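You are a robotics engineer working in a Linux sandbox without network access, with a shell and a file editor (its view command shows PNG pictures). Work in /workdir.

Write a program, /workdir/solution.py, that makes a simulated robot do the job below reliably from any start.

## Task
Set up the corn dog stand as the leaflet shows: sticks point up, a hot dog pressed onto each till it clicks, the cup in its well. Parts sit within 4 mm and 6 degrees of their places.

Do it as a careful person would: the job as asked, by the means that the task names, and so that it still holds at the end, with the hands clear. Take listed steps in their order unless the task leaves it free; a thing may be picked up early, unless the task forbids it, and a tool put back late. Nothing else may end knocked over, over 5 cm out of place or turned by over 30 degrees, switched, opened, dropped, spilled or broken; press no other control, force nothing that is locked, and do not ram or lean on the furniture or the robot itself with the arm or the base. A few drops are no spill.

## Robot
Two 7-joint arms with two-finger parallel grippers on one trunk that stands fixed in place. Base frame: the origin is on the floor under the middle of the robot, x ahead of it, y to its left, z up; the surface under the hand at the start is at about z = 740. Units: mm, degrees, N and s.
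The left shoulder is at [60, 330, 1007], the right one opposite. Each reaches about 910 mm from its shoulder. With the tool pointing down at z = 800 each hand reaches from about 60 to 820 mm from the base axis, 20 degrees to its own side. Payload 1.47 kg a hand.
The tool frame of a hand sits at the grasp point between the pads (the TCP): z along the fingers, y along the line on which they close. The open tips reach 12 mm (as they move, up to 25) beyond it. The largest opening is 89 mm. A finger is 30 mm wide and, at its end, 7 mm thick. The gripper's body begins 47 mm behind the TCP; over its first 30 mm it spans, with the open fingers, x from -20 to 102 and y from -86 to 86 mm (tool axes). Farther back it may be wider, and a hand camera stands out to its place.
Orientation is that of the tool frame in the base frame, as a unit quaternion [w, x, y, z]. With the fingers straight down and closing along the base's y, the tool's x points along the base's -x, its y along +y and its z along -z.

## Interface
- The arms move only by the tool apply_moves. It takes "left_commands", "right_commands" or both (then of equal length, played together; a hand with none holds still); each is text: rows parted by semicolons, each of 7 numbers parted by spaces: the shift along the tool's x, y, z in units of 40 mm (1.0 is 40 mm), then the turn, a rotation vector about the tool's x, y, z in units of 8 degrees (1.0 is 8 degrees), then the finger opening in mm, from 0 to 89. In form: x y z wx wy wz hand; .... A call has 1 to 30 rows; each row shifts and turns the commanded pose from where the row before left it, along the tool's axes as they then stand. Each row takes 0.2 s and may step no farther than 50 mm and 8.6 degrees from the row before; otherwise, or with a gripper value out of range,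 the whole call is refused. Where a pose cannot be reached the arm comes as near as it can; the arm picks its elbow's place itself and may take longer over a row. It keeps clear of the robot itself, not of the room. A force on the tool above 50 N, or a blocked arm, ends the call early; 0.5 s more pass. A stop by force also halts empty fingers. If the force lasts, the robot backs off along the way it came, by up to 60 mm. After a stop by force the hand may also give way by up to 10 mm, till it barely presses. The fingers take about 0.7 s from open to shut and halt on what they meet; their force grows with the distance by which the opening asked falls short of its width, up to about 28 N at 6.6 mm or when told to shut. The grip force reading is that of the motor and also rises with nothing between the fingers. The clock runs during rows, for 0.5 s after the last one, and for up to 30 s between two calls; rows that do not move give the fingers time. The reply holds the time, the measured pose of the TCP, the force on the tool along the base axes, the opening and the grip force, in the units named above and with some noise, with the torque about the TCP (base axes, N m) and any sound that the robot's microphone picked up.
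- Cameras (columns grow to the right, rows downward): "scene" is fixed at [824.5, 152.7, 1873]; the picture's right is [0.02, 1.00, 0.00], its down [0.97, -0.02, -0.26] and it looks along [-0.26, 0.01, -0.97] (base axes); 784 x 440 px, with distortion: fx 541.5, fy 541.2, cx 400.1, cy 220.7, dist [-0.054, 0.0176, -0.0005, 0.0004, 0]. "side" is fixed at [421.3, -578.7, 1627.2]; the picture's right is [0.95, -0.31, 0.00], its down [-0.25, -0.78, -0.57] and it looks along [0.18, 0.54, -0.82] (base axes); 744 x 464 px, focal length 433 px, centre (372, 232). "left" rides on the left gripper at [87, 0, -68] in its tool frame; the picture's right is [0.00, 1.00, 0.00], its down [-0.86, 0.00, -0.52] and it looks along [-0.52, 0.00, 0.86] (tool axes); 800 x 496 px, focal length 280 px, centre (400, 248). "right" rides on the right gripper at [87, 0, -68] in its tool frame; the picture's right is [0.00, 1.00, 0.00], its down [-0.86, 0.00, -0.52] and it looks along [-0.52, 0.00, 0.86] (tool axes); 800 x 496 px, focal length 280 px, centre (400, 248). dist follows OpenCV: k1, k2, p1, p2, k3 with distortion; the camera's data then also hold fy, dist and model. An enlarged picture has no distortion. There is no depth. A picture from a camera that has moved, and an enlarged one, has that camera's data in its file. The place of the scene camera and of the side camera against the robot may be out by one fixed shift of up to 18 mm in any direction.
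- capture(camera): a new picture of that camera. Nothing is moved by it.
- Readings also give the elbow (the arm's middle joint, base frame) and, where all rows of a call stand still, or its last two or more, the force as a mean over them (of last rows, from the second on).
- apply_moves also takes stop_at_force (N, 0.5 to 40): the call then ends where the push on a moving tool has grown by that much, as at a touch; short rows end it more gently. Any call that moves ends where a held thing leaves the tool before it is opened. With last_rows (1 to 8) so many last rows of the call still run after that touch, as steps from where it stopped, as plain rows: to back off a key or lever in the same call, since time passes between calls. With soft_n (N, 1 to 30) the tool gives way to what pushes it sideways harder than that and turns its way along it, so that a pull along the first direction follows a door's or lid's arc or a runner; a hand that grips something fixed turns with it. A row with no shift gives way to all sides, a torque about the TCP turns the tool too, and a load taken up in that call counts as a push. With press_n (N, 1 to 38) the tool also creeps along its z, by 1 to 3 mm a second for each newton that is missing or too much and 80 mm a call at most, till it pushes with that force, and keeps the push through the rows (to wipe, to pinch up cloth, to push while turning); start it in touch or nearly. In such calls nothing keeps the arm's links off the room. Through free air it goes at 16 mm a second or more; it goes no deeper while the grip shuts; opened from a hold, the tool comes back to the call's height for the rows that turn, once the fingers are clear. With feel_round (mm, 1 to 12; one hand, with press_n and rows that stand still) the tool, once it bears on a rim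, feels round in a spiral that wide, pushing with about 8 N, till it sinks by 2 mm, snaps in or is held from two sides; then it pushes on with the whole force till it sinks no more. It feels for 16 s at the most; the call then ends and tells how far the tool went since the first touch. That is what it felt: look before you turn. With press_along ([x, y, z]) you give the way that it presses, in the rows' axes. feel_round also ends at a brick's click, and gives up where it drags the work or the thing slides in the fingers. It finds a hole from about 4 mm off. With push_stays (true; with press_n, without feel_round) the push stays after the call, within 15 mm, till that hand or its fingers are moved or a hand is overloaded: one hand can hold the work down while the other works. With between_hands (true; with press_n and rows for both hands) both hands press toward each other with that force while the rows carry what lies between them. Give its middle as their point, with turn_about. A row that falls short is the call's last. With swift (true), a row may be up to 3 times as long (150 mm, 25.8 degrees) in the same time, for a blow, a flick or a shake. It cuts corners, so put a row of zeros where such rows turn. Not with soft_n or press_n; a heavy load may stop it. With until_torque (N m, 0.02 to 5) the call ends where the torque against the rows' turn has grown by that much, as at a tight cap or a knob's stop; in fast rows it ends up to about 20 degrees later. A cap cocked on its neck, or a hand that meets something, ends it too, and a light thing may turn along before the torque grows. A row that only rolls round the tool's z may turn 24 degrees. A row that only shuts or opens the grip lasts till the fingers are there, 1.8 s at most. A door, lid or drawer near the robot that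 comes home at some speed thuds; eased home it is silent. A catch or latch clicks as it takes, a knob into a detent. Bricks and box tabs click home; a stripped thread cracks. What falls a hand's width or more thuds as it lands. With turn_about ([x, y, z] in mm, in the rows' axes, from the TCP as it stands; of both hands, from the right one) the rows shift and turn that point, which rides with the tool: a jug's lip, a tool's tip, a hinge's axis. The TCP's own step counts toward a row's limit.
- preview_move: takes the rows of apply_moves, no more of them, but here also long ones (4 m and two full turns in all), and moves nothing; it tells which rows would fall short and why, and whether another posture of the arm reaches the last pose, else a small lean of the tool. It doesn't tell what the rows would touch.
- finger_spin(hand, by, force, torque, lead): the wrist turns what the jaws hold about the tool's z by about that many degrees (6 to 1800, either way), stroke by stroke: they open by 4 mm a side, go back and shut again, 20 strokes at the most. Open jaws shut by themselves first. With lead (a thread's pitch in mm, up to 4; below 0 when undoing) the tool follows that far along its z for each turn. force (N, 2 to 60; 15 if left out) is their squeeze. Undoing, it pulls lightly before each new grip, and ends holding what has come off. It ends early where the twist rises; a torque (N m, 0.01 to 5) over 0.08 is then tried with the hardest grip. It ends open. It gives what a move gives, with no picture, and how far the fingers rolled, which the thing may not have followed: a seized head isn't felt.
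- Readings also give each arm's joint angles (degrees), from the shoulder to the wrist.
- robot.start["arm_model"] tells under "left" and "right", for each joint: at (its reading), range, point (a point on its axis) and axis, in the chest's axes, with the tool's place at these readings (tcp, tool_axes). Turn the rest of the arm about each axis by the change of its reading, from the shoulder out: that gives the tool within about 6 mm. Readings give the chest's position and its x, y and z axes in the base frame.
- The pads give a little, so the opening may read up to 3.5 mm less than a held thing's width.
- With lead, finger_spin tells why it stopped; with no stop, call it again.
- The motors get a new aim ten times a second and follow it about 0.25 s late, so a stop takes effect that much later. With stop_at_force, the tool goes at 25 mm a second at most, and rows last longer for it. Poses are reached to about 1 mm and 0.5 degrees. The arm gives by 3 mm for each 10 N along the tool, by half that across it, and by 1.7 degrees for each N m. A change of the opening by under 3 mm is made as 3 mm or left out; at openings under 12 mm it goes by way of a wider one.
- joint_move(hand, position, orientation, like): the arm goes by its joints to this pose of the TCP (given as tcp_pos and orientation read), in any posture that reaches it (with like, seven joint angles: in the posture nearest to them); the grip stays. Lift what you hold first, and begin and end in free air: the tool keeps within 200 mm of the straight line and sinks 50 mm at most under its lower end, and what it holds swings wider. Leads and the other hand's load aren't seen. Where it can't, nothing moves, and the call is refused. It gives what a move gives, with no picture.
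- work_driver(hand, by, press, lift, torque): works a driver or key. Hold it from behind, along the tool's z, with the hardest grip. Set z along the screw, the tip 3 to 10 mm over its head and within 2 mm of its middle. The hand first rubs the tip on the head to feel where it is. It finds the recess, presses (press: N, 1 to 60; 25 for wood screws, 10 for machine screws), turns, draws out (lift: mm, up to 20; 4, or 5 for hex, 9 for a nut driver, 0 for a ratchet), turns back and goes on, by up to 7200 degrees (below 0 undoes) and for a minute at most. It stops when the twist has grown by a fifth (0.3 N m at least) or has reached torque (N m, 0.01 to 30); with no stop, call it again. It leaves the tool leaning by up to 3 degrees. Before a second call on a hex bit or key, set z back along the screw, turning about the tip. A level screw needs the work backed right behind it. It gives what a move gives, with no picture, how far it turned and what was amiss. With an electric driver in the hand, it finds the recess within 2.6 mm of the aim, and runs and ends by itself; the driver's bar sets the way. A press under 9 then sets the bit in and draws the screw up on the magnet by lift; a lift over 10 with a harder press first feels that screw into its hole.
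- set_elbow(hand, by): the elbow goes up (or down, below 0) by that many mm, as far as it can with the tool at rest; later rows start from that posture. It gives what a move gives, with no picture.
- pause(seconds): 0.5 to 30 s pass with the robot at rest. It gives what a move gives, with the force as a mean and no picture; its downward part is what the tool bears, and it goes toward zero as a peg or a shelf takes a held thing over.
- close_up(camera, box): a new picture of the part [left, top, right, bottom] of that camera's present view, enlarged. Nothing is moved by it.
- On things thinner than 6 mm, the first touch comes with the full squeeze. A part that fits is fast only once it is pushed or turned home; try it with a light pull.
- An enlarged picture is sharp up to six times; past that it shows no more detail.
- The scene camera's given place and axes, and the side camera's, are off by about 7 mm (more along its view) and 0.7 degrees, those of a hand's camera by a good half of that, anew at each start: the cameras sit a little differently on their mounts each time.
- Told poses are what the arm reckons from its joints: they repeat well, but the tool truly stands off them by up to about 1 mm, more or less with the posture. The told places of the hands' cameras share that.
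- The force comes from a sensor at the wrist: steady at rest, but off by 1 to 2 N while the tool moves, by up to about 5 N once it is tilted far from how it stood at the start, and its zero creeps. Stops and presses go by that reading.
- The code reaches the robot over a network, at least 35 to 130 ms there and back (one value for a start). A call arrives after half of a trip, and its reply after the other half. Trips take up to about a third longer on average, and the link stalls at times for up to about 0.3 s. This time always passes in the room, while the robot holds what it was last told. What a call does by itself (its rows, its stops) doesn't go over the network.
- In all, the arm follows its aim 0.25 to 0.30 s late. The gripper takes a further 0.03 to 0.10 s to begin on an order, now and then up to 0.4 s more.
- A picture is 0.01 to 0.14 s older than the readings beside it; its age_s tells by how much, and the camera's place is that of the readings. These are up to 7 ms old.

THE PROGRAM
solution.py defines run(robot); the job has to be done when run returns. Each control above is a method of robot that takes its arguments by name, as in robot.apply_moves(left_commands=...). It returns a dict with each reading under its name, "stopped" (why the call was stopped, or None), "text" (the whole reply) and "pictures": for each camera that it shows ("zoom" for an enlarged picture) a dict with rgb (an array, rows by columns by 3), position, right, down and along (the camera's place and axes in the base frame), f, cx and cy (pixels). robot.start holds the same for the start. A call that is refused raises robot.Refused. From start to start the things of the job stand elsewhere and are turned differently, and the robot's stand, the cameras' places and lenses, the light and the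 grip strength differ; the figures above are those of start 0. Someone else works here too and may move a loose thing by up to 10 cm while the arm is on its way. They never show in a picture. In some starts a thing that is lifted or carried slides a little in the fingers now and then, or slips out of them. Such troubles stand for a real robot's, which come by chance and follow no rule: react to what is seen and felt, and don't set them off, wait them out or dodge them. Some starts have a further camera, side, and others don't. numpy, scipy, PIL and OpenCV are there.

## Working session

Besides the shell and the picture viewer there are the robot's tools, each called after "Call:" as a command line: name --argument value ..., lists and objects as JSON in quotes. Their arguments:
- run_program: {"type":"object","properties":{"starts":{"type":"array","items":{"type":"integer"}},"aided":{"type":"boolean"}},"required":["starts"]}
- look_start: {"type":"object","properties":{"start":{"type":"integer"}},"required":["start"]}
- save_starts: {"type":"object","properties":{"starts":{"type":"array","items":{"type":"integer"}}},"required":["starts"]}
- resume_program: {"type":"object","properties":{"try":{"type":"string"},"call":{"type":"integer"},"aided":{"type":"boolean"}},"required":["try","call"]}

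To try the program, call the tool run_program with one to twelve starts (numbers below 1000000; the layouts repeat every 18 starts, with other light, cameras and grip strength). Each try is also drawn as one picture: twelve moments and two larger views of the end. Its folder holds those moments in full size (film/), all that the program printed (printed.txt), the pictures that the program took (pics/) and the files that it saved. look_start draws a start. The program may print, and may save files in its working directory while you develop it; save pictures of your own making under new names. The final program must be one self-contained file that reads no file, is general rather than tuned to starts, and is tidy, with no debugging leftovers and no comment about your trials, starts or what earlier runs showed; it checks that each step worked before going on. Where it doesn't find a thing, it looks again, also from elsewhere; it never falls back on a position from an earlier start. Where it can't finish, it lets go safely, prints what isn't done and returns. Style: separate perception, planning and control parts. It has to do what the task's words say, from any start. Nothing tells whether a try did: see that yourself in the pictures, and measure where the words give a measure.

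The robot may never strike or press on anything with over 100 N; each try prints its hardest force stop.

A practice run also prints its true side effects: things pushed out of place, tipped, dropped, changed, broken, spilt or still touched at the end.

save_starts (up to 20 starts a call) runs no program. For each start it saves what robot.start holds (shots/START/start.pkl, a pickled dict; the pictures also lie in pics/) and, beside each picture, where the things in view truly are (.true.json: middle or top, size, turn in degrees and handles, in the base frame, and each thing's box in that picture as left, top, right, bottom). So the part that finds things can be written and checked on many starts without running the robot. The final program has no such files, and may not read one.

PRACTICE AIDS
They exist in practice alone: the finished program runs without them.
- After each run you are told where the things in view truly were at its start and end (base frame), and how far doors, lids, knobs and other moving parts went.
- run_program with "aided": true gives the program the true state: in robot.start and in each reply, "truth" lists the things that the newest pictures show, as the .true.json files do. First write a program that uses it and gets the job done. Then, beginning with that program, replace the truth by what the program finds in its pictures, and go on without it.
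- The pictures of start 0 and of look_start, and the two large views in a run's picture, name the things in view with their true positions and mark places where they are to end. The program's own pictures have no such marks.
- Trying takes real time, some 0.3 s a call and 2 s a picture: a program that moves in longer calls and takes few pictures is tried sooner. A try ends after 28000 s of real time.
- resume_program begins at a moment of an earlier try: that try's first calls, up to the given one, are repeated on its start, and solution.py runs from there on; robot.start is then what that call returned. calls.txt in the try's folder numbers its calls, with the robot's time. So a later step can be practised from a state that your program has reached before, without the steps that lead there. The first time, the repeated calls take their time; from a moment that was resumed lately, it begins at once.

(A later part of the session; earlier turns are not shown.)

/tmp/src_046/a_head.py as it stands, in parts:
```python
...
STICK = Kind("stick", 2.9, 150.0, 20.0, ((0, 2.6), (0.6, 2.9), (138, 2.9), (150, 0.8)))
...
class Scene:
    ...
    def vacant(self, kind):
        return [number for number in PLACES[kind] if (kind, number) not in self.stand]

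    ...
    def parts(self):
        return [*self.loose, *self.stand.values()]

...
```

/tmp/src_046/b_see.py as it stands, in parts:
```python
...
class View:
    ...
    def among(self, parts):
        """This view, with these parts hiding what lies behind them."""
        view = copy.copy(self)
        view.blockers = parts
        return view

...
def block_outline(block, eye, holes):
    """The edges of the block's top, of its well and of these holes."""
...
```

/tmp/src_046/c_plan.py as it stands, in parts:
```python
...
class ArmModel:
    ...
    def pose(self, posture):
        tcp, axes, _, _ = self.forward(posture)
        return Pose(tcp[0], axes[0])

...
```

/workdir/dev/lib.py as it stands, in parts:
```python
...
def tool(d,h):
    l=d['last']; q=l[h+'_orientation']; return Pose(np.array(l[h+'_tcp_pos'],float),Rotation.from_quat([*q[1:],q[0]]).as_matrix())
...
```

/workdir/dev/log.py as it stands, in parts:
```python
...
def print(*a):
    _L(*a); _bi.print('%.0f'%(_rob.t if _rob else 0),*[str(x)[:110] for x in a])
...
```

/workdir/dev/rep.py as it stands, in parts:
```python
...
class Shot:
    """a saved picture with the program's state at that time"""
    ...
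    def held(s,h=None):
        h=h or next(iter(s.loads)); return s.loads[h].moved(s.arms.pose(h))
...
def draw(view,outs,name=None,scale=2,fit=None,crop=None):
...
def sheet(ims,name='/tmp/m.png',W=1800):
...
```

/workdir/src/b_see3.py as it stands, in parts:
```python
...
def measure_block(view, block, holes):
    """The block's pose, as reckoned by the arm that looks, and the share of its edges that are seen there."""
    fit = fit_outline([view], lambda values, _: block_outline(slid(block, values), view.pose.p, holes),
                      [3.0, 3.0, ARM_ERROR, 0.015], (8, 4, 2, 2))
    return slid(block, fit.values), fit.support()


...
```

```bash
cd /workdir; cat src/f_job.py
```

```text
# ======================================================================================
# The job
# ======================================================================================

PARKED = np.radians([-42.4, -14.7, -3.1, 115.0, -0.8, 79.5, 134.9])    # either arm, out at its own side
HAND_FOR = {STICK: "left", HOT_DOG: "right", CUP: "right"}
TRIES = 6
TOLERANCE = 4.0       # how far a part may be off its place
MOST_NUDGES = 90
TAPS = [(0.0, 0.0), (1.6, 0.0), (-1.6, 0.0), (0.0, 1.4), (0.0, -1.4), (3.4, 0.0), (-3.4, 0.0)]   # ahead, aside


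class Unfinished(Exception):
    """The job can't be brought to its end."""


def oblique(direction, tilt):
    """The way down, tilted by so many degrees toward this level direction."""
    return np.sin(np.radians(tilt)) * unit(level(direction)) - np.cos(np.radians(tilt)) * UP


def looking(ways, weight=6.0, upright=None):
    """A cost for a camera that looks none of these ways, or shows the upright direction across its picture."""
    def cost_of(camera):
        askew = 0.0 if upright is None else 1.5 * (camera.R[:, 0] @ upright) ** 2
        return weight * min(angle_between(camera.R[:, 2], way) for way in ways) ** 2 + askew

    return cost_of


def twins(part, others):
    """How many of the others are about where this part is."""
    return sum(np.linalg.norm(np.cross(part.middle - other.middle, other.axis)) < 14.0
               and np.linalg.norm(part.middle - other.middle) < 60.0
               and abs(part.axis @ other.axis) > 0.97 for other in others)


def is_elsewhere(seen, known):
    """Does a rough look show a thing away from where it was known to be?"""
    return not known or np.linalg.norm(seen.p - known.p) > 16.0 or turn_between(aligned(seen, known).R, known.R) > 0.1


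class Workplace:
    """The robot at its table: gets about, and finds out where things are."""

    def __init__(self, robot):
        self.arms = Arms(robot)
        self.cameras = Cameras(robot, self.arms)
        self.scene = Scene(doubt=150.0)
        self.planner = Planner(self.scene, self.arms.models, self.arms.posture)
        self.loads = {}            # hand -> the part in it, in its tool frame
        self.examined = {"stand"}  # what is known from close by: "block", "stand", the kinds of loose parts
        self.pressed = set()       # the places of the hot dogs that are pressed home
        self.misses = []           # loose parts, once for each time that they couldn't be taken
        self.wary = False          # has the step in hand gone wrong time and again?

    # ---- getting about ------------------------------------------------------------

    def travel(self, hand, posture, pose=None):
        """Bring the arm to the posture through free air; out of a tight place and into one it goes straight."""
        arms, outfit = self.arms, (self.arms.width(hand), self.loads.get(hand))
        if way_out := self.planner.way_out(hand, arms.pose(hand), arms.posture(hand), *outfit):
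            arms.move(hand, way_out.poses[0], stop_at=5.0)
        way_in = pose and self.planner.way_out(hand, pose, posture, *outfit)
        try:
            self.follow_path(hand, *((way_in.posture, way_in.poses[0]) if way_in else (posture, pose)))
        except NoWay as no_way:
            if np.abs(no_way.posture - PARKED).max() > 0.3:
                self.planner.shun(hand, no_way.posture)
            raise
        if way_in and not arms.move(hand, pose, stop_at=5.0):
            arms.move(hand, way_in.poses[0])
            raise Setback(f"the {hand} hand met something on its way")

    def follow_path(self, hand, posture, pose):
        """Go by the joints to the posture; an empty hand may go by way of its parking place."""
        def path_to(goal):
            return self.planner.path(hand, goal, self.arms.width(hand), self.loads.get(hand))

        path = path_to(posture)
        if path is None and hand not in self.loads:
            for step in path_to(PARKED) or []:
                self.arms.swing(hand, step)
            path = path_to(posture)
        if path is None:
            raise NoWay(hand, posture)
        for step in path[:-1]:
            self.arms.swing(hand, step)
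        self.arms.swing(hand, path[-1], pose)

    def begin(self, hand, plan):
        """Bring the hand to the start of the stroke that plan gives, planning anew if there is no way there."""
        for _ in range(3):
            stroke = plan()
            with contextlib.suppress(NoWay):
                if stroke:
                    self.travel(hand, stroke.posture, stroke.poses[0])
                return stroke
        return None

    def park(self, *hands):
        for hand in hands:
            parked = self.arms.models[hand].pose(PARKED)
            if hand not in self.loads and np.linalg.norm(self.arms.pose(hand).p - parked.p) > 15.0:
                self.travel(hand, PARKED)

    def face(self, hand, target, distance, cost_of):
        """Turn the camera of this empty hand on the target; False if there is nowhere to look from."""
        self.park(other_hand(hand))
        strokes = self.planner.viewpoints(hand, self.cameras.mounts[hand], target, distance, cost_of)
        stroke = self.begin(hand, lambda: next(strokes, None))
        self.arms.fingers(hand, 89.0 if stroke else self.arms.opening[hand])
        return stroke is not None

    def look_at(self, hand, target, distance, cost_of):
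        if not self.face(hand, target, distance, cost_of):
            raise Setback(f"the {hand} hand has nowhere to look from")
        return self.cameras.look(hand)

    def nearest_hand(self, place, usual):
        far_over = place[1] * (1.0 if usual == "left" else -1.0) < -120.0
        return other_hand(usual) if far_over and other_hand(usual) in self.cameras.calibrated else usual

    def among_parts(self, view, but=None):
        """The view, with the known parts hiding what lies behind them."""
        return view.among([part for part in self.scene.parts() if part is not but]
                          + [load.moved(self.arms.pose(hand)) for hand, load in self.loads.items()])

    # ---- the whole table ----------------------------------------------------------

    def overviews(self):
        """Views of the table from many places; the fixed cameras' come first, unless they may have misled."""
        def fixed_views():
            for camera in self.cameras.fixed:
                self.park(*HANDS)
                yield self.cameras.look(camera)

        def hand_views():
            for hand, side in zip(HANDS, (1.0, -1.0)):
                for x, y in ((600.0, 100.0), (520.0, 380.0), (780.0, 300.0)):
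                    if self.face(hand, np.array([x, side * y, self.scene.table_z]), 420.0, looking([-UP], 3.0)):
                        yield self.cameras.look(hand)

        return itertools.chain(*((hand_views(), fixed_views()) if self.wary else (fixed_views(), hand_views())))

    def survey(self):
        """Find the leaflet, the block, the trays and the cup, and note what has been moved."""
        scene, missing, views = self.scene, {"leaflet", "block", STICK_REST, RIBBED_BOARD}, []
        for view in self.overviews():
            views.append(view)
            if "leaflet" in missing and (leaflet := find_leaflet(view, scene.table_z)):
                scene.leaflet = leaflet
                missing.remove("leaflet")
            if scene.leaflet:
                view = view.without(leaflet_solid(scene.leaflet, 5.0))
            if "block" in missing and (block := find_block(view, scene.table_z)):
                missing.remove("block")
                if is_elsewhere(block, scene.block):
                    scene.move_block(aligned(block, scene.block))
                    self.examined.discard("block")
            for kind, tray in TRAY_OF.items():
                if tray in missing and (pose := find_tray(view, tray, scene.table_z)):
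                    missing.remove(tray)
                    if is_elsewhere(pose, scene.trays.get(tray)):
                        scene.move_tray(tray, aligned(pose, scene.trays.get(tray)))
                        self.examined.discard(kind)
            if not missing:
                return self.spot_cup(views)
        raise Unfinished("not all of the leaflet, the block and the two trays can be found")

    def likely_cups(self, view):
        scene = self.scene
        return [cup for cup in find_cups(view.without(leaflet_solid(scene.leaflet, -15.0)), scene.table_z)
                if not scene.on_block(cup.foot)]

    def likely_fallen_cups(self, view):
        scene = self.scene
        board = box_solid(scene.trays[RIBBED_BOARD], [RIBBED_BOARD.length + 10.0, RIBBED_BOARD.width + 10.0, 20.0])
        return find_fallen_cups(view, view.without(leaflet_solid(scene.leaflet, 8.0), board), scene.table_z)

    def spot_cup(self, views):
        """Note the loose cup's place if these views show it elsewhere."""
        cups = [cup for view in views if self.scene.vacant(CUP) for cup in self.likely_cups(view)]
        if cups and not any(cup.distance_to(known) < 16.0 for cup in cups for known in self.scene.loose_of(CUP)):
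            self.scene.set_loose(CUP, cups[:1])
            self.examined.discard(CUP)

    def get_bearings(self):
        """Survey the table, calibrate the cameras on the block, and measure the parts from close by."""
        self.survey()
        self.scene.doubt = min(self.scene.doubt, 35.0)
        for hand, kinds in (("right", (CUP, HOT_DOG)), ("left", (STICK,))):
            if hand not in self.cameras.calibrated:
                self.calibrate(hand)
            self.examine(*kinds)
        self.park(*HANDS)
        for name in self.cameras.fixed:
            view = self.cameras.look(name)
            if block := find_block(view, self.scene.table_z):
                self.cameras.fixed[name] = calibrate_fixed_camera(view, block, self.scene)
        self.survey()
        self.scene.doubt = 0.0

    def calibrate(self, hand):
        """Find how the camera truly sits on the hand, and the block with it."""
        scene, told, views = self.scene, self.cameras.mounts[hand], []

        def sameness(camera):
            alike = sum(np.exp(-(turn_between(camera.R, view.pose.R) / 1.1) ** 2) for view in views)
            return 4.0 * alike + 4.0 * (1.0 + camera.R[2, 2])

        for _ in range(4):
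            views.append(self.look_at(hand, scene.block.p, 260.0, sameness))
        rough_mount, support = calibrate_on_fingers(views, told, self.arms.width(hand))
        if support < 0.6:
            raise Setback(f"the {hand} camera doesn't show its fingers")
        views = [view.posed(view.pose @ told.inverse() @ rough_mount) for view in views]
        guesses = itertools.chain((find_block(view, scene.table_z) for view in views), [scene.block])
        found = next(filter(None, (calibrate_near(views, rough_mount, guess) for guess in guesses if guess)), None)
        if found is None:
            raise Setback("the block isn't seen alike from all sides")
        mount, block = found
        scene.table_z = block.p[2] - BLOCK_SIZE[2]
        scene.move_block(block)
        self.examined.add("block")
        self.cameras.mounts[hand] = mount
        self.cameras.calibrated.add(hand)

    # ---- things from close by -----------------------------------------------------

    def examine(self, *things):
        """Measure the block, the stand or the loose parts of a kind from close by, unless that is done already."""
        ways = {"block": self.examine_block, "stand": self.examine_stand}
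        for thing in things:
            if thing not in self.examined:
                ways.get(thing, lambda: self.examine_loose(thing))()
                self.examined.add(thing)

    def examine_block(self):
        scene = self.scene
        view = self.look_at(self.nearest_hand(scene.block.p, "right"), scene.block.p, 330.0,
                            looking([-UP], 3.0, scene.block.R[:, 1]))
        scene.move_block(aligned(find_block(view, scene.table_z) or scene.block, scene.block))
        self.locate_block(view)

    def block_in(self, view):
        """Where this view shows the block, close to where it is thought to be; None if it isn't there."""
        scene = self.scene
        guess = scene.block.shifted((scene.table_z + BLOCK_SIZE[2] - scene.block.p[2]) * UP)
        block, support = measure_block(self.among_parts(view), guess, scene.vacant(STICK))
        return block if support > 0.55 else None

    def locate_block(self, view):
        """Put the block where the arm that took this view reckons it, so that its small errors cancel."""
        block = self.block_in(view)
        if block is None:
            self.examined.discard("block")
            raise Setback("the block isn't where it was")
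        self.scene.move_block(block)

    def tied_to_block(self, view):
        """The view, posed so that it shows the block just where it is thought to be."""
        block = self.block_in(view)
        return view.posed(self.scene.block @ block.inverse() @ view.pose) if block else view

    def examine_stand(self):
        """Look at the stand from three places: note how its parts lean, and which of them aren't there."""
        self.examine("block")
        scene = self.scene
        along, across = scene.block.R[:, 0], scene.block.R[:, 1]
        hand, row = self.nearest_hand(scene.block.p, "right"), scene.block.to_base([-20.0, 0.0, 90.0])
        views = [self.look_at(hand, row, 300.0, looking([oblique(way, 55), oblique(-way, 55)]))
                 for way in (across + 0.6 * along, across, across - 0.6 * along)]
        self.locate_block(views[-1])
        views = [self.tied_to_block(view) for view in views]
        for kind, number in list(scene.stand):
            if kind is STICK and (HOT_DOG, number) in scene.stand:
                continue
            if found := self.measure_placed(kind, number, views):
                scene.stand[kind, number] = found
            elif (kind, number) in self.pressed:
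                print("A hot dog that has clicked can't be made out on its stick.")
            else:
                del scene.stand[kind, number]
                self.examined.discard(kind)

    def measure_placed(self, kind, number, views):
        """The part that these views show in this place of the stand, or None."""
        scene, goal = self.scene, self.scene.goal(kind, number)
        views = [self.among_parts(view, but=scene.stand.get((kind, number))) for view in views]
        if kind is CUP:
            return measure_upright(views, goal, 5.0, floor=scene.block.p[2] + 1.0)
        return measure_standing(views, goal, scene.block)

    # ---- the loose parts ----------------------------------------------------------

    def examine_loose(self, kind):
        """Look for the parts of this kind that are still to be set in, till there are enough or no guess is left."""
        if kind is CUP:
            found, guesses = [], self.cup_guesses()
        else:
            found, near_by = self.rods_on_tray(kind)
            guesses = itertools.chain(near_by, self.rod_guesses(kind, found))
        wanted = len(self.scene.vacant(kind))
        while sum(not self.is_doubted(part) for part in found) < wanted and (guess := next(guesses, None)):
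            part = not twins(guess, found) and self.part_near(guess, found)
            if part and not twins(part, found):
                found.append(part)
        self.scene.set_loose(kind, found)
        if wanted and not found:
            raise Setback(f"no loose {kind.name} is to be seen")

    def is_doubted(self, part):
        """Has taking it failed more than once? Then it may not be what it seems."""
        return twins(part, self.misses) > 1

    def part_near(self, guess, known):
        """A part other than the known ones that stands or lies near this guess as it does; None if there is none."""
        if guess.kind is CUP:
            return self.standing_cup(guess) if guess.stands else self.fallen_cup(guess)
        return self.standing_hot_dog(guess, known) if guess.stands else self.stray_rod(guess, known)

    def cup_guesses(self):
        """Where the cup was, where it may stand, and where it may lie."""
        yield from self.scene.loose_of(CUP)
        views = []
        for view in self.overviews():
            views.append(view)
            yield from self.likely_cups(view)
        for view in views:
            yield from self.likely_fallen_cups(view)
        board = self.scene.trays[RIBBED_BOARD]      # on this it doesn't stand out by its colour
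        for way, offsets in enumerate(((0.0, -65.0, 65.0), NOTCH_OFFSETS)):
            yield from (Part.about(CUP, board.to_base([offset, 0.0, 35.0]), board.R[:, way]) for offset in offsets)

    def standing_cup(self, guess):
        hand = self.nearest_hand(guess.foot, "right")
        if not self.face(hand, guess.head, 200.0, looking([-UP], 3.0)):
            return None
        view = self.cameras.look(hand)
        near = [cup for cup in self.likely_cups(view) if cup.distance_to(guess) < 130.0] + [guess]
        return next(filter(None, (measure_upright([view], cup, 10.0) for cup in near)), None)

    def fallen_cup(self, guess):
        hand = self.nearest_hand(guess.middle, "right")
        if not self.face(hand, guess.middle, 260.0, looking([-UP], upright=np.cross(UP, guess.axis))):
            return None
        top = self.cameras.look(hand)
        near = [cup for cup in self.likely_fallen_cups(top) if np.linalg.norm(cup.middle - guess.middle) < 130.0]
        return self.measure_all_round(hand, top, [*near, guess][0], measure_fallen_cup)

    def rod_guesses(self, kind, known):
        """Where rods may lie, and where a hot dog other than the known ones may stand on end."""
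        for view in self.overviews():
            yield from self.likely_rods(view, kind, 0.25)
            if kind is HOT_DOG:
                yield from find_upright_hot_dogs(self.apart_from(view, known, 8.0), self.scene.table_z)

    def apart_from(self, view, known, margin):
        """The view without the leaflet, the parts in the stand and these other ones."""
        return view.without(leaflet_solid(self.scene.leaflet, margin),
                            *(part_solid(part, margin) for part in [*known, *self.scene.stand.values()]))

    def likely_rods(self, view, kind, least):
        """What looks like a lying rod in this view, each put at the height at which it would rest."""
        scene, rods = self.scene, []
        view = self.apart_from(view, [], 4.0).without(leaflet_solid(scene.leaflet, 10.0))
        for score, rod in find_rods(view, kind, scene.table_z, scene.table_z + 18.0):
            rim_of_board = (kind is STICK and scene.tray_under(rod.middle) is RIBBED_BOARD
                            and np.abs(rod.axis @ scene.trays[RIBBED_BOARD].R).max() > 0.995)
            if score > least and not rim_of_board:
                ray = rod.middle - view.pose.p
                rise = scene.resting_height(kind, rod.middle) - rod.middle[2]
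                rods.append(Part(kind, rod.foot + ray * rise / ray[2], rod.axis))
        return rods

    def rods_on_tray(self, kind):
        """Measure the tray: the rods that lie in its notches, and all that looks like rods there."""
        scene, tray = self.scene, TRAY_OF[kind]
        known = scene.trays[tray]
        hand = self.nearest_hand(known.p, HAND_FOR[kind])
        top = self.look_at(hand, known.p, 240.0, looking([-UP], upright=known.R[:, 1]))
        rough = find_tray(top.without(leaflet_solid(scene.leaflet, 10.0)), tray, scene.table_z)
        if rough is None:
            raise Setback(f"the tray with the {kind.name}s isn't where it was")
        scene.move_tray(tray, aligned(rough, known))
        guesses = sorted(self.likely_rods(top, kind, 0.3), key=lambda rod: np.linalg.norm(rod.middle - rough.p))
        bare = top.without(*(part_solid(guess, 5.0) for guess in guesses))
        scene.move_tray(tray, centred_on(measure_tray(bare, tray, scene.trays[tray]), guesses))
        views, rods = [top], []
        for guess in [*filter(scene.in_notch, guesses), *scene.notches(kind)]:
            rod = not twins(guess, rods) and measure_lying(top, guess, 20.0, either_way=True)
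            if rod and not twins(rod, rods):
                rods.append(self.with_foot_first(hand, rod, views))
        return rods, guesses

    def stray_rod(self, guess, known):
        scene, kind = self.scene, guess.kind
        hand = self.nearest_hand(guess.middle, HAND_FOR[kind])
        if not self.face(hand, guess.middle, 240.0, looking([-UP], upright=np.cross(UP, guess.axis))):
            return None
        top = self.cameras.look(hand)
        near = [rod for rod in self.likely_rods(top, kind, 0.25)
                if np.linalg.norm(level(rod.middle - guess.middle)) < 110.0 and not twins(rod, known)]
        return self.measure_all_round(hand, top, near[0], measure_stray, known) if near else None

    def standing_hot_dog(self, guess, known):
        hand, views = self.nearest_hand(guess.foot, HAND_FOR[HOT_DOG]), []
        ways = [oblique(heading(yaw), 40) for yaw in np.radians(np.arange(0, 360, 30))]
        for _ in range(2):
            if not self.face(hand, guess.middle, 280.0, looking(ways, 12.0)):
                return None
            views.append(self.apart_from(self.cameras.look(hand), known, 2.0))
            ways = sorted(ways, key=lambda way: abs(level(way) @ views[0].pose.R[:, 2]))[:4]
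        return measure_on_end(views, guess, self.scene.table_z)

    def measure_all_round(self, hand, top, guess, measure, known=()):
        """The lying part that the top view shows at the guess, measured with views from its sides; or None."""
        scene, views = self.scene, [top]
        sides = [oblique(turn(UP * yaw) @ guess.axis, 45) for yaw in np.radians([55, 125, 235, 305])]
        for _ in range(2):
            views.append(self.look_at(hand, guess.middle, 220.0, looking(sides, 12.0)))
            if part := measure([self.apart_from(view, known, 2.0) for view in (top, views[-1])], guess, scene.table_z):
                part = self.with_foot_first(hand, scene.laid_to_rest(part, top.pose.p), views)
                return scene.laid_to_rest(part, top.pose.p)
            sides = sorted(sides, key=lambda way: way @ views[-1].pose.R[:, 2])[:3]
        return None

    def with_foot_first(self, hand, rod, views):
        """The rod with its blunt or bored end as the foot; adds views to the list till that end is plain."""
        others = [part for part in self.scene.parts() if part.stands]
        evidence = sum(foot_evidence(view.among(others), rod) for view in views)
        for way in (1, -1):
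            if abs(evidence) < 1.0:
                tilt, distance = (15, 170.0) if rod.kind is STICK else (58, 240.0)
                views.append(self.look_at(hand, rod.middle, distance, looking([oblique(way * rod.axis, tilt)], 20.0)))
                evidence += foot_evidence(views[-1].among(others), rod)
        rod = rod if evidence > 0 else rod.reversed()
        return measure_lying(views[0], rod, 12.0) or rod
```

```bash
cd /workdir; cat dev/rep.py; grep -n "def measure_block" -A42 src/b_see*.py; grep -n "def block_edges" -A40 src/*.py; grep -n "measure_block" runs/047_start144/log.txt
```

```text
import pickle,glob,json,sys,time,os
os.chdir('/workdir')
for f in sorted(glob.glob('src/*.py'))+['dev/truth.py','dev/all.py']: exec(compile(open(f).read(),f,'exec'))
np.set_printoptions(precision=1,suppress=True,linewidth=190)
KINDS={k.name:k for k in (STICK,HOT_DOG,CUP)}
def unplain(x):
    if isinstance(x,tuple) and x and isinstance(x[0],str) and x[0]=='Pose': return Pose(x[1],x[2])
    if isinstance(x,tuple) and x and isinstance(x[0],str) and x[0]=='Part': return Part(KINDS[x[1]],*x[2:])
    if isinstance(x,dict): return {({260.0:STICK_REST,270.0:RIBBED_BOARD}.get(k,k) if isinstance(k,float) else k):unplain(v) for k,v in x.items()}
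    if isinstance(x,list): return [unplain(v) for v in x]
    return x
_models={}
class Shot:
    """a saved picture with the program's state at that time"""
    def __init__(s,run,n,mounts=None):
        s.f=n if isinstance(n,str) else glob.glob(f'runs/{run}*/%03d_*.pkl'%n)[0]; s.f=s.f[:-4]
        d=s.d=pickle.load(open(s.f+'.pkl','rb')); d['pic']['rgb']=cv2.imread(s.f+'.png')[...,::-1].copy()
        s.camera=d['camera']; s.truth=d['truth']; sc=unplain(d['scene']); sc['stand']={(KINDS[k],n):v for (k,n),v in sc['stand'].items()} if 'stand' in sc else {**{(STICK,n):v for n,v in sc['sticks'].items()},**{(HOT_DOG,n):v for n,v in sc['hot_dogs'].items()}}; s.scene=Scene(**{k:v for k,v in sc.items() if k in Scene.__dataclass_fields__}); s.loads=unplain(d['loads'])
        class R:
            start=d['last']
            def capture(_,camera): return {'pictures':{camera:d['pic']}}
        a=s.arms=Arms.__new__(Arms); a.robot=R(); a.readings=dict(d["last"]); a.clicks=0
        key=repr(d['last']['chest position'])
        if key not in _models:
            chest=Pose(np.array(d['last']["chest position"], float), np.array(d['last']["chest axes"], float).T)
            _models[key]={h:ArmModel(d['last']['arm_model'][h],chest) for h in HANDS}
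        a.models=_models[key]
        c=s.cameras=Cameras.__new__(Cameras); c.robot=R(); c.arms=a; c.fixed=unplain(d['fixed']); c.mounts=mounts or unplain(d['mounts']); c.calibrated=set(HANDS) if mounts else d['calibrated']
        s.view=c.look(s.camera); s.tool=a.pose(s.camera) if s.camera in HANDS else None
        s.lay=int(s.f.split('start')[1].split('/')[0])%18
    def true(s,name): return [t for t in s.truth or [] if name in t['name']]
    def held(s,h=None):
        h=h or next(iter(s.loads)); return s.loads[h].moved(s.arms.pose(h))
def files(run,tag=''): return sorted(glob.glob(f'runs/{run}*/[0-9][0-9][0-9]_{tag}*.pkl'))
def tscene(lay): return scene_from_truth(ALL[lay],LEAF[lay])
def draw(view,outs,name=None,scale=2,fit=None,crop=None):
    im=view.rgb*(0.55+0.45*view.open[...,None]); im=cv2.resize(im.astype(np.uint8),None,fx=scale,fy=scale,interpolation=cv2.INTER_CUBIC)
    for o in outs:
        p,n,s=in_picture(view,o)
        for i,(a,b) in enumerate(zip(p,s)):
            if abs(a).max()<5000: cv2.circle(im,tuple(int(round(((x+.5)*scale-.5)*16)) for x in a),16,(0,255,0) if b and (fit is None or fit[i]) else (255,0,255) if b else (0,0,255),-1,cv2.LINE_AA,4)
    if crop is not None: im=im[max(crop[1],0)*scale:crop[3]*scale,max(crop[0],0)*scale:crop[2]*scale]
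    if name: cv2.imwrite(name,im[...,::-1])
    return im
def around(view,pts,m=25):
    p=view.project(pts); return [int(p[:,0].min()-m),int(p[:,1].min()-m),int(p[:,0].max()+m),int(p[:,1].max()+m)]
def sheet(ims,name='/tmp/m.png',W=1800):
    rows=[];row=[];w=0
    for im in ims:
        if w+im.shape[1]>W and row: rows.append(row);row=[];w=0
        row.append(im[:,:W]); w+=im.shape[1]+4
    rows.append(row); H=sum(max(i.shape[0] for i in r)+4 for r in rows); out=np.zeros((H,W,3),np.uint8); y=0
    for r in rows:
        x=0
        for im in r: out[y:y+im.shape[0],x:x+im.shape[1]]=im; x+=im.shape[1]+4
        y+=max(i.shape[0] for i in r)+4
    cv2.imwrite(name,out[...,::-1])
def recal(run,verbose=False):
    """mounts of an old run, calibrated anew"""
    out={}
    for h in HANDS:
        S=[s for s in (Shot(run,f) for f in files(run,'calibrate')) if s.camera==h][:4]
        m0=S[0].cameras.mounts[h]; m,sup=calibrate_on_fingers([s.view for s in S],m0,np.mean([s.arms.width(h) for s in S]))
        vs=[s.view.posed(s.tool@m) for s in S]; B=tscene(S[0].lay).block
        for hs in (10,0.02):
            m2,b,sup2=calibrate_on_block(vs,m,B,hs)
            if verbose: d=m0.inverse()@m2; print(run,h,'%.2f %.2f'%(sup,sup2),d.p,np.round(Rotation.from_matrix(d.R).as_rotvec()*57.3,2).tolist(),b.p-B.p)
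        out[h]=m2
    return out
def mounts_of(run): return {h:Pose(*v) for h,v in pickle.load(open('/tmp/mounts.pkl','rb'))[run].items()}
src/b_see3.py:61:def measure_block(view, block, holes):
src/b_see3.py-62-    """The block's pose, as reckoned by the arm that looks, and the share of its edges that are seen there."""
src/b_see3.py-63-    fit = fit_outline([view], lambda values, _: block_outline(slid(block, values), view.pose.p, holes),
src/b_see3.py-64-                      [3.0, 3.0, ARM_ERROR, 0.015], (8, 4, 2, 2))
src/b_see3.py-65-    return slid(block, fit.values), fit.support()
src/b_see3.py-66-
src/b_see3.py-67-
src/b_see3.py-68-def measure_tray(view, tray, pose):
src/b_see3.py-69-    starts = [[x, y, 0.0, 0.0] for x in (-3.0, 3.0) for y in (-5.0, 0.0, 5.0)]
src/b_see3.py-70-    fit = max((fit_outline([view], lambda values, _: tray_outline(tray, slid(pose, values), tray is STICK_REST),
src/b_see3.py-71-                           [4, 8, 0.1, 0.05], (6, 4, 2, 2), start) for start in starts),
src/b_see3.py-72-              key=lambda fit: fit.matched.sum())
src/b_see3.py-73-    return slid(pose, fit.values)
src/b_see3.py-74-
src/b_see3.py-75-
src/b_see3.py-76-def centred_on(pose, rods):
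src/b_see3.py-77-    """A tray's pose, slid along its rails so that the rods which lie across them are in its notches."""
src/b_see3.py-78-    offsets = [min(pose.to_local(rod.middle)[0] - NOTCH_OFFSETS, key=abs) for rod in rods
src/b_see3.py-79-               if abs(rod.axis @ pose.R[:, 1]) > 0.995 and lies_within(pose, (260.0, 60.0), rod.middle)]
src/b_see3.py-80-    return pose.shifted(np.median(offsets) * pose.R[:, 0]) if len(offsets) > 2 else pose
src/b_see3.py-81-
src/b_see3.py-82-
src/b_see3.py-83-def part_outline(part, eye, floor=-np.inf):
src/b_see3.py-84-    """What shows of a part above the floor: both sides, its foot, its head, and a cup's mouth."""
src/b_see3.py-85-    outline = Outline.join(side_outline(part, eye, np.linspace(3.0, part.kind.length - 3.0, 37)),
src/b_see3.py-86-                           end_outline(part, eye, -1), end_outline(part, eye, 1))
src/b_see3.py-87-    outline.shown = outline.points[:, 2] > floor
src/b_see3.py-88-    if part.kind is not CUP:
src/b_see3.py-89-        return outline
src/b_see3.py-90-    rim = Pose(part.head, axes_from(part.axis, [0.3, 0.1, 1.0]))
src/b_see3.py-91-    mouth = ring_outline(np.zeros(3), CUP_MOUTH, 60).moved(rim)
src/b_see3.py-92-    mouth.shown[:] = rim.to_local(eye)[2] > 15.0
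src/b_see3.py-93-    return Outline.join(outline, mouth)
src/b_see3.py-94-
src/b_see3.py-95-
src/b_see3.py-96-SIDES, ENDS, MOUTH = slice(0, 74), slice(74, 96), slice(96, None)      # of those points
src/b_see3.py-97-
src/b_see3.py-98-
src/b_see3.py-99-class PartFitter:
src/b_see3.py-100-    """Fits a part to views by six values: shifts across it, sideways and along it, turns about the
src/b_see3.py-101-    first two of these ways (at the pivot, a distance from its foot), and a change of its girth."""
src/b_see3.py-102-
src/b_see3.py-103-    def __init__(self, views, part, pivot=None, across=(0.3, 0.1, 1.0), floor=-np.inf):
127:        . measure_block [613.2  88.  775. ] -13.1 | 0.60  
136:        . measure_block [614.6  89.7 775.4] -15.3 | 0.94  
193:        . measure_block [610.4  88.6 772.5] -12.3 | 0.63  
202:        . measure_block [611.2  89.  777.4] -14.5 | 0.54  
227:        . measure_block [615.   90.9 776.5] -15.2 | 0.99  
228:        . measure_block [616.3  89.3 776.8] -15.4 | 1.00  
229:        . measure_block [614.7  91.  776.4] -15.1 | 1.00  
230:        . measure_block [615.   90.9 776.5] -15.2 | 1.00  
249:        . measure_block [614.1  91.5 774.6] -13.1 | 0.44  
269:        . measure_block [614.7  88.9 775.7] -15.2 | 0.98  
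306:        . measure_block [613.1  90.5 775.8] -14.7 | 0.23  
326:        . measure_block [614.1  89.8 776.1] -15.2 | 1.00  
363:        . measure_block [613.4  90.2 775. ] -14.2 | 0.25  
394:        . measure_block [613.7  90.2 775.9] -15.2 | 0.99  
430:        . measure_block [614.   90.7 775.5] -14.3 | 0.22  
461:        . measure_block [614.7  90.6 776.2] -15.1 | 0.99  
497:        . measure_block [613.9  91.2 775.5] -13.9 | 0.28  
517:        . measure_block [615.1  89.4 776.1] -15.2 | 0.98  
554:        . measure_block [613.1  90.1 775.5] -14.5 | 0.24  
```

View /workdir/runs/047_start144/036_bring_near.png

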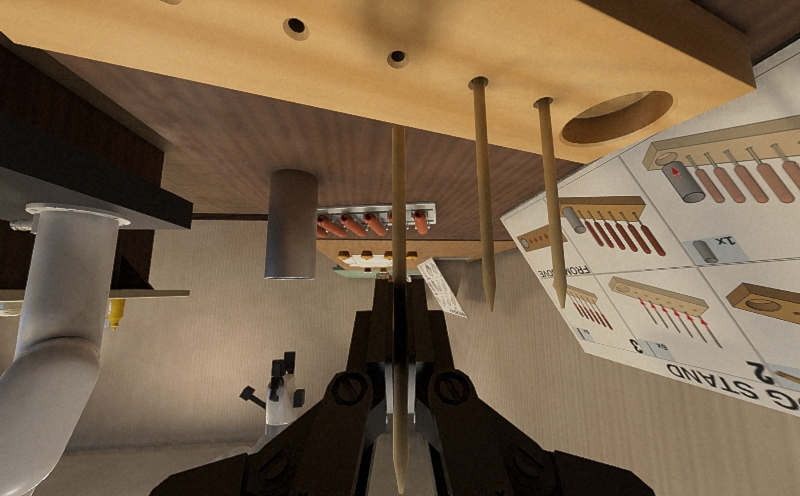

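```bash
cd /workdir; cat > /tmp/v1.py <<'E'
exec(open('/workdir/dev/rep.py').read())
ims=[]
for n in (20,36,42):
    s=Shot('047_start144',n); sc=s.scene
    v=s.view.among(sc.parts()+[s.held()])
    b,sup=measure_block(v,sc.block,sc.vacant(STICK)); print(n,sup,b.p,sc.block.p, s.tool.p)
    ims.append(draw(v,[block_outline(sc.block,v.pose.p,sc.vacant(STICK))],scale=1))
    ims.append(draw(v,[block_outline(b,v.pose.p,sc.vacant(STICK))],scale=1))
    m=s.cameras.mounts['left']; print(m.p, np.round(m.R,3))
sheet(ims,W=1620)
E
OMP_NUM_THREADS=1 python /tmp/v1.py; sed -n 1,60p src/b_see3.py; sed -n 1,99p runs/047_start144/log.txt | grep -n "calibr" | cut -c1-200
```

```text
20 0.5952380952380952 [613.2  88.  775. ] [615.5  90.6 776. ] [684.6  89.  905.1]
[ 87.9  -1.2 -63.9] [[ 0.  -0.8 -0.5]
 [ 1.   0.   0. ]
 [ 0.  -0.5  0.8]]
36 0.2597402597402597 [614.   91.4 775.7] [615.   90.9 776.5] [597.4 111.4 908.1]
[ 87.9  -1.2 -63.9] [[ 0.  -0.8 -0.5]
 [ 1.   0.   0. ]
 [ 0.  -0.5  0.8]]
42 0.2597402597402597 [613.   89.6 774.8] [614.7  88.9 775.7] [597.1 108.6 907.5]
[ 87.9  -1.2 -63.9] [[ 0.  -0.8 -0.5]
 [ 1.   0.   0. ]
 [ 0.  -0.5  0.8]]


# ---- measuring things whose place is roughly known ------------------------------------

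def seen_through(view, correction):
    """How things seem moved in this view if its camera truly stands off by this correction."""
    return view.pose @ correction.inverse() @ view.pose.inverse()


def calibrate_on_fingers(views, mount, opening):
    """Where a hand's camera sits, all but a turn about the fingertips, and the support for that."""
    views, fingers = [view.posed(mount) for view in views], finger_outline(opening)
    for view in views:
        view.open = np.ones_like(view.open)

    def fit_from(start, views, reaches):
        return fit_outline(views, lambda values, view: fingers.moved(seen_through(view, nudge(values))),
                           [6, 6, 10, 0.001, 0.001, 0.008], reaches, start)

    starts = itertools.product((-9, -3, 3, 9), (-9, -3, 3, 9), (-22, -11, 0, 11, 22), [0], [0], [0])
    rough = max((fit_from(start, views[:2], (10, 6, 3, 2)) for start in starts), key=Fit.merit)
    fit = fit_from(rough.values, views, (3, 2, 2))
    return mount @ nudge(fit.values), fit.support()


def calibrate_on_block(views, mount, block, height_spread):
    """From views of the block out of different postures: the mount with that turn, the block, the support."""
    fingertips = Pose(mount.to_local([0.0, 0.0, 5.0]), np.eye(3))

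    def correction(values):
        return fingertips @ nudge([0.0, 0.0, 0.0, *values[4:6], 0.0]) @ fingertips.inverse()

    def outline_of(values, view):
        seen = slid(block, values).shifted(values[6:].reshape(-1, 3)[views.index(view)])
        return block_outline(seen_through(view, correction(values)) @ seen, view.pose.p, HOLES)

    spread = [10, 10, height_spread, 0.05, 0.01, 0.01] + [ARM_ERROR] * 3 * len(views)
    fit = fit_outline(views, outline_of, spread, (14, 8, 4, 2, 2))
    return mount @ correction(fit.values), slid(block, fit.values), fit.support()


def calibrate_near(views, mount, guess):
    """The mount and the block, which is close to this guess but may be turned end for end; None if it isn't."""
    found = max((calibrate_on_block(views, mount, slid(guess, [0.0, 0.0, 0.0, yaw]), 10.0) for yaw in (0.0, np.pi)),
                key=lambda result: result[2])
    if abs(found[1].p[2] - guess.p[2]) < 5.0:      # the table's height as known is better than as measured
        found = calibrate_on_block(views, mount, aligned(guess, found[1]), 0.02)
    return found[:2] if found[2] > 0.75 else None


def calibrate_fixed_camera(view, seen_block, scene):
    """The true pose of a fixed camera, to which the block, now measured, seemed to be at seen_block."""
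    view = view.posed(view.pose.shifted(scene.block.p - seen_block.p))
    outline = Outline.join(block_outline(scene.block, view.pose.p, []),
                           *(tray_outline(tray, pose, False) for tray, pose in scene.trays.items()))
    fit = fit_outline([view], lambda values, _: outline.moved(seen_through(view, nudge(values))),
                      [15, 15, 15, 0.012, 0.012, 0.012], (5, 3, 2, 2))
    return view.pose @ nudge(fit.values)


8:    4   17.7 J travel<calibrate     r [ 607.8 -376.1 1023.3] F [0.3 0.2 0. ] w 88.8 0.1  
9:    5   20.1 J travel<calibrate     r [576.  106.1 937.9] F [0.  0.2 0. ] w 88.8 0.1  
10:    6        PIC 002_calibrate right
11:    7   22.7 J travel<calibrate     r [593.   78.2 896.6] F [0.1 0.2 0.3] w 88.8 0.1  
12:    8   25.7 J travel<calibrate     r [627.9  42.8 938. ] F [0.2 0.2 0.1] w 88.8 0.0  
13:    9        PIC 003_calibrate right
14:   10   28.7 J travel<calibrate     r [611.   94.1 947.7] F [ 0.1  0.  -0.3] w 88.8 0.2  
15:   11        PIC 004_calibrate right
16:   12   35.4 J travel<calibrate     r [588.1 126.  941.6] F [0.4 0.2 0. ] w 88.8 0.2  
17:   13        PIC 005_calibrate right
18:        . calibrate_on_fingers [ 85.3  -2.8 -70.6] 89.9 | 0.99  
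20:        . calibrate_on_block [ 85.4  -1.9 -70.5] 90.2 | [614.8  90.4 776. ] -15.2 | 1.00  
21:        . calibrate_on_block [ 85.4  -1.9 -70.6] 90.2 | [614.8  90.4 776. ] 164.8 | 0.68  
22:        . calibrate_on_block [ 85.4  -1.9 -70.5] 90.2 | [614.8  90.4 776. ] -15.2 | 1.00  
63:   24   60.0 J travel<calibrate     l [538.3  33.4 923.2] F [ 0.1 -0.5  0.2] w 88.8 0.1  
64:   25        PIC 010_calibrate left
65:   26   62.5 J travel<calibrate     l [ 713.1   -0.4 1002.5] F [-0.1 -0.2 -1. ] w 88.8 0.1  
66:   27   64.8 J travel<calibrate     l [590.9 182.5 923.2] F [-0.7  0.2 -0.5] w 88.8 0.0  
67:   28        PIC 011_calibrate left
68:   29   67.6 J travel<calibrate     l [ 875.9  192.5 1069.6] F [ 0.4  0.4 -0.1] w 88.8 0.0  
69:   30   70.0 J travel<calibrate     l [625.2  81.1 951.3] F [-0.2 -0.1  0.5] w 88.8 0.1  
70:   31        PIC 012_calibrate left
71:   32   74.3 J travel<calibrate     l [641.4  80.7 948.1] F [-0.5 -0.2  0.3] w 88.8 0.0  
72:   33        PIC 013_calibrate left
73:        . calibrate_on_fingers [ 87.   -0.1 -65.1] 88.7 | 0.66  
75:        . calibrate_on_block [ 87.9  -1.2 -64. ] 88.4 | [615.6  90.6 776.9] -13.5 | 0.99  
76:        . calibrate_on_block [ 88.   -1.4 -63.9] 88.3 | [615.3  90.5 776.6] 166.5 | 0.67  
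77:        . calibrate_on_block [ 87.9  -1.2 -63.9] 88.4 | [615.5  90.6 776. ] -13.5 | 0.98  
```

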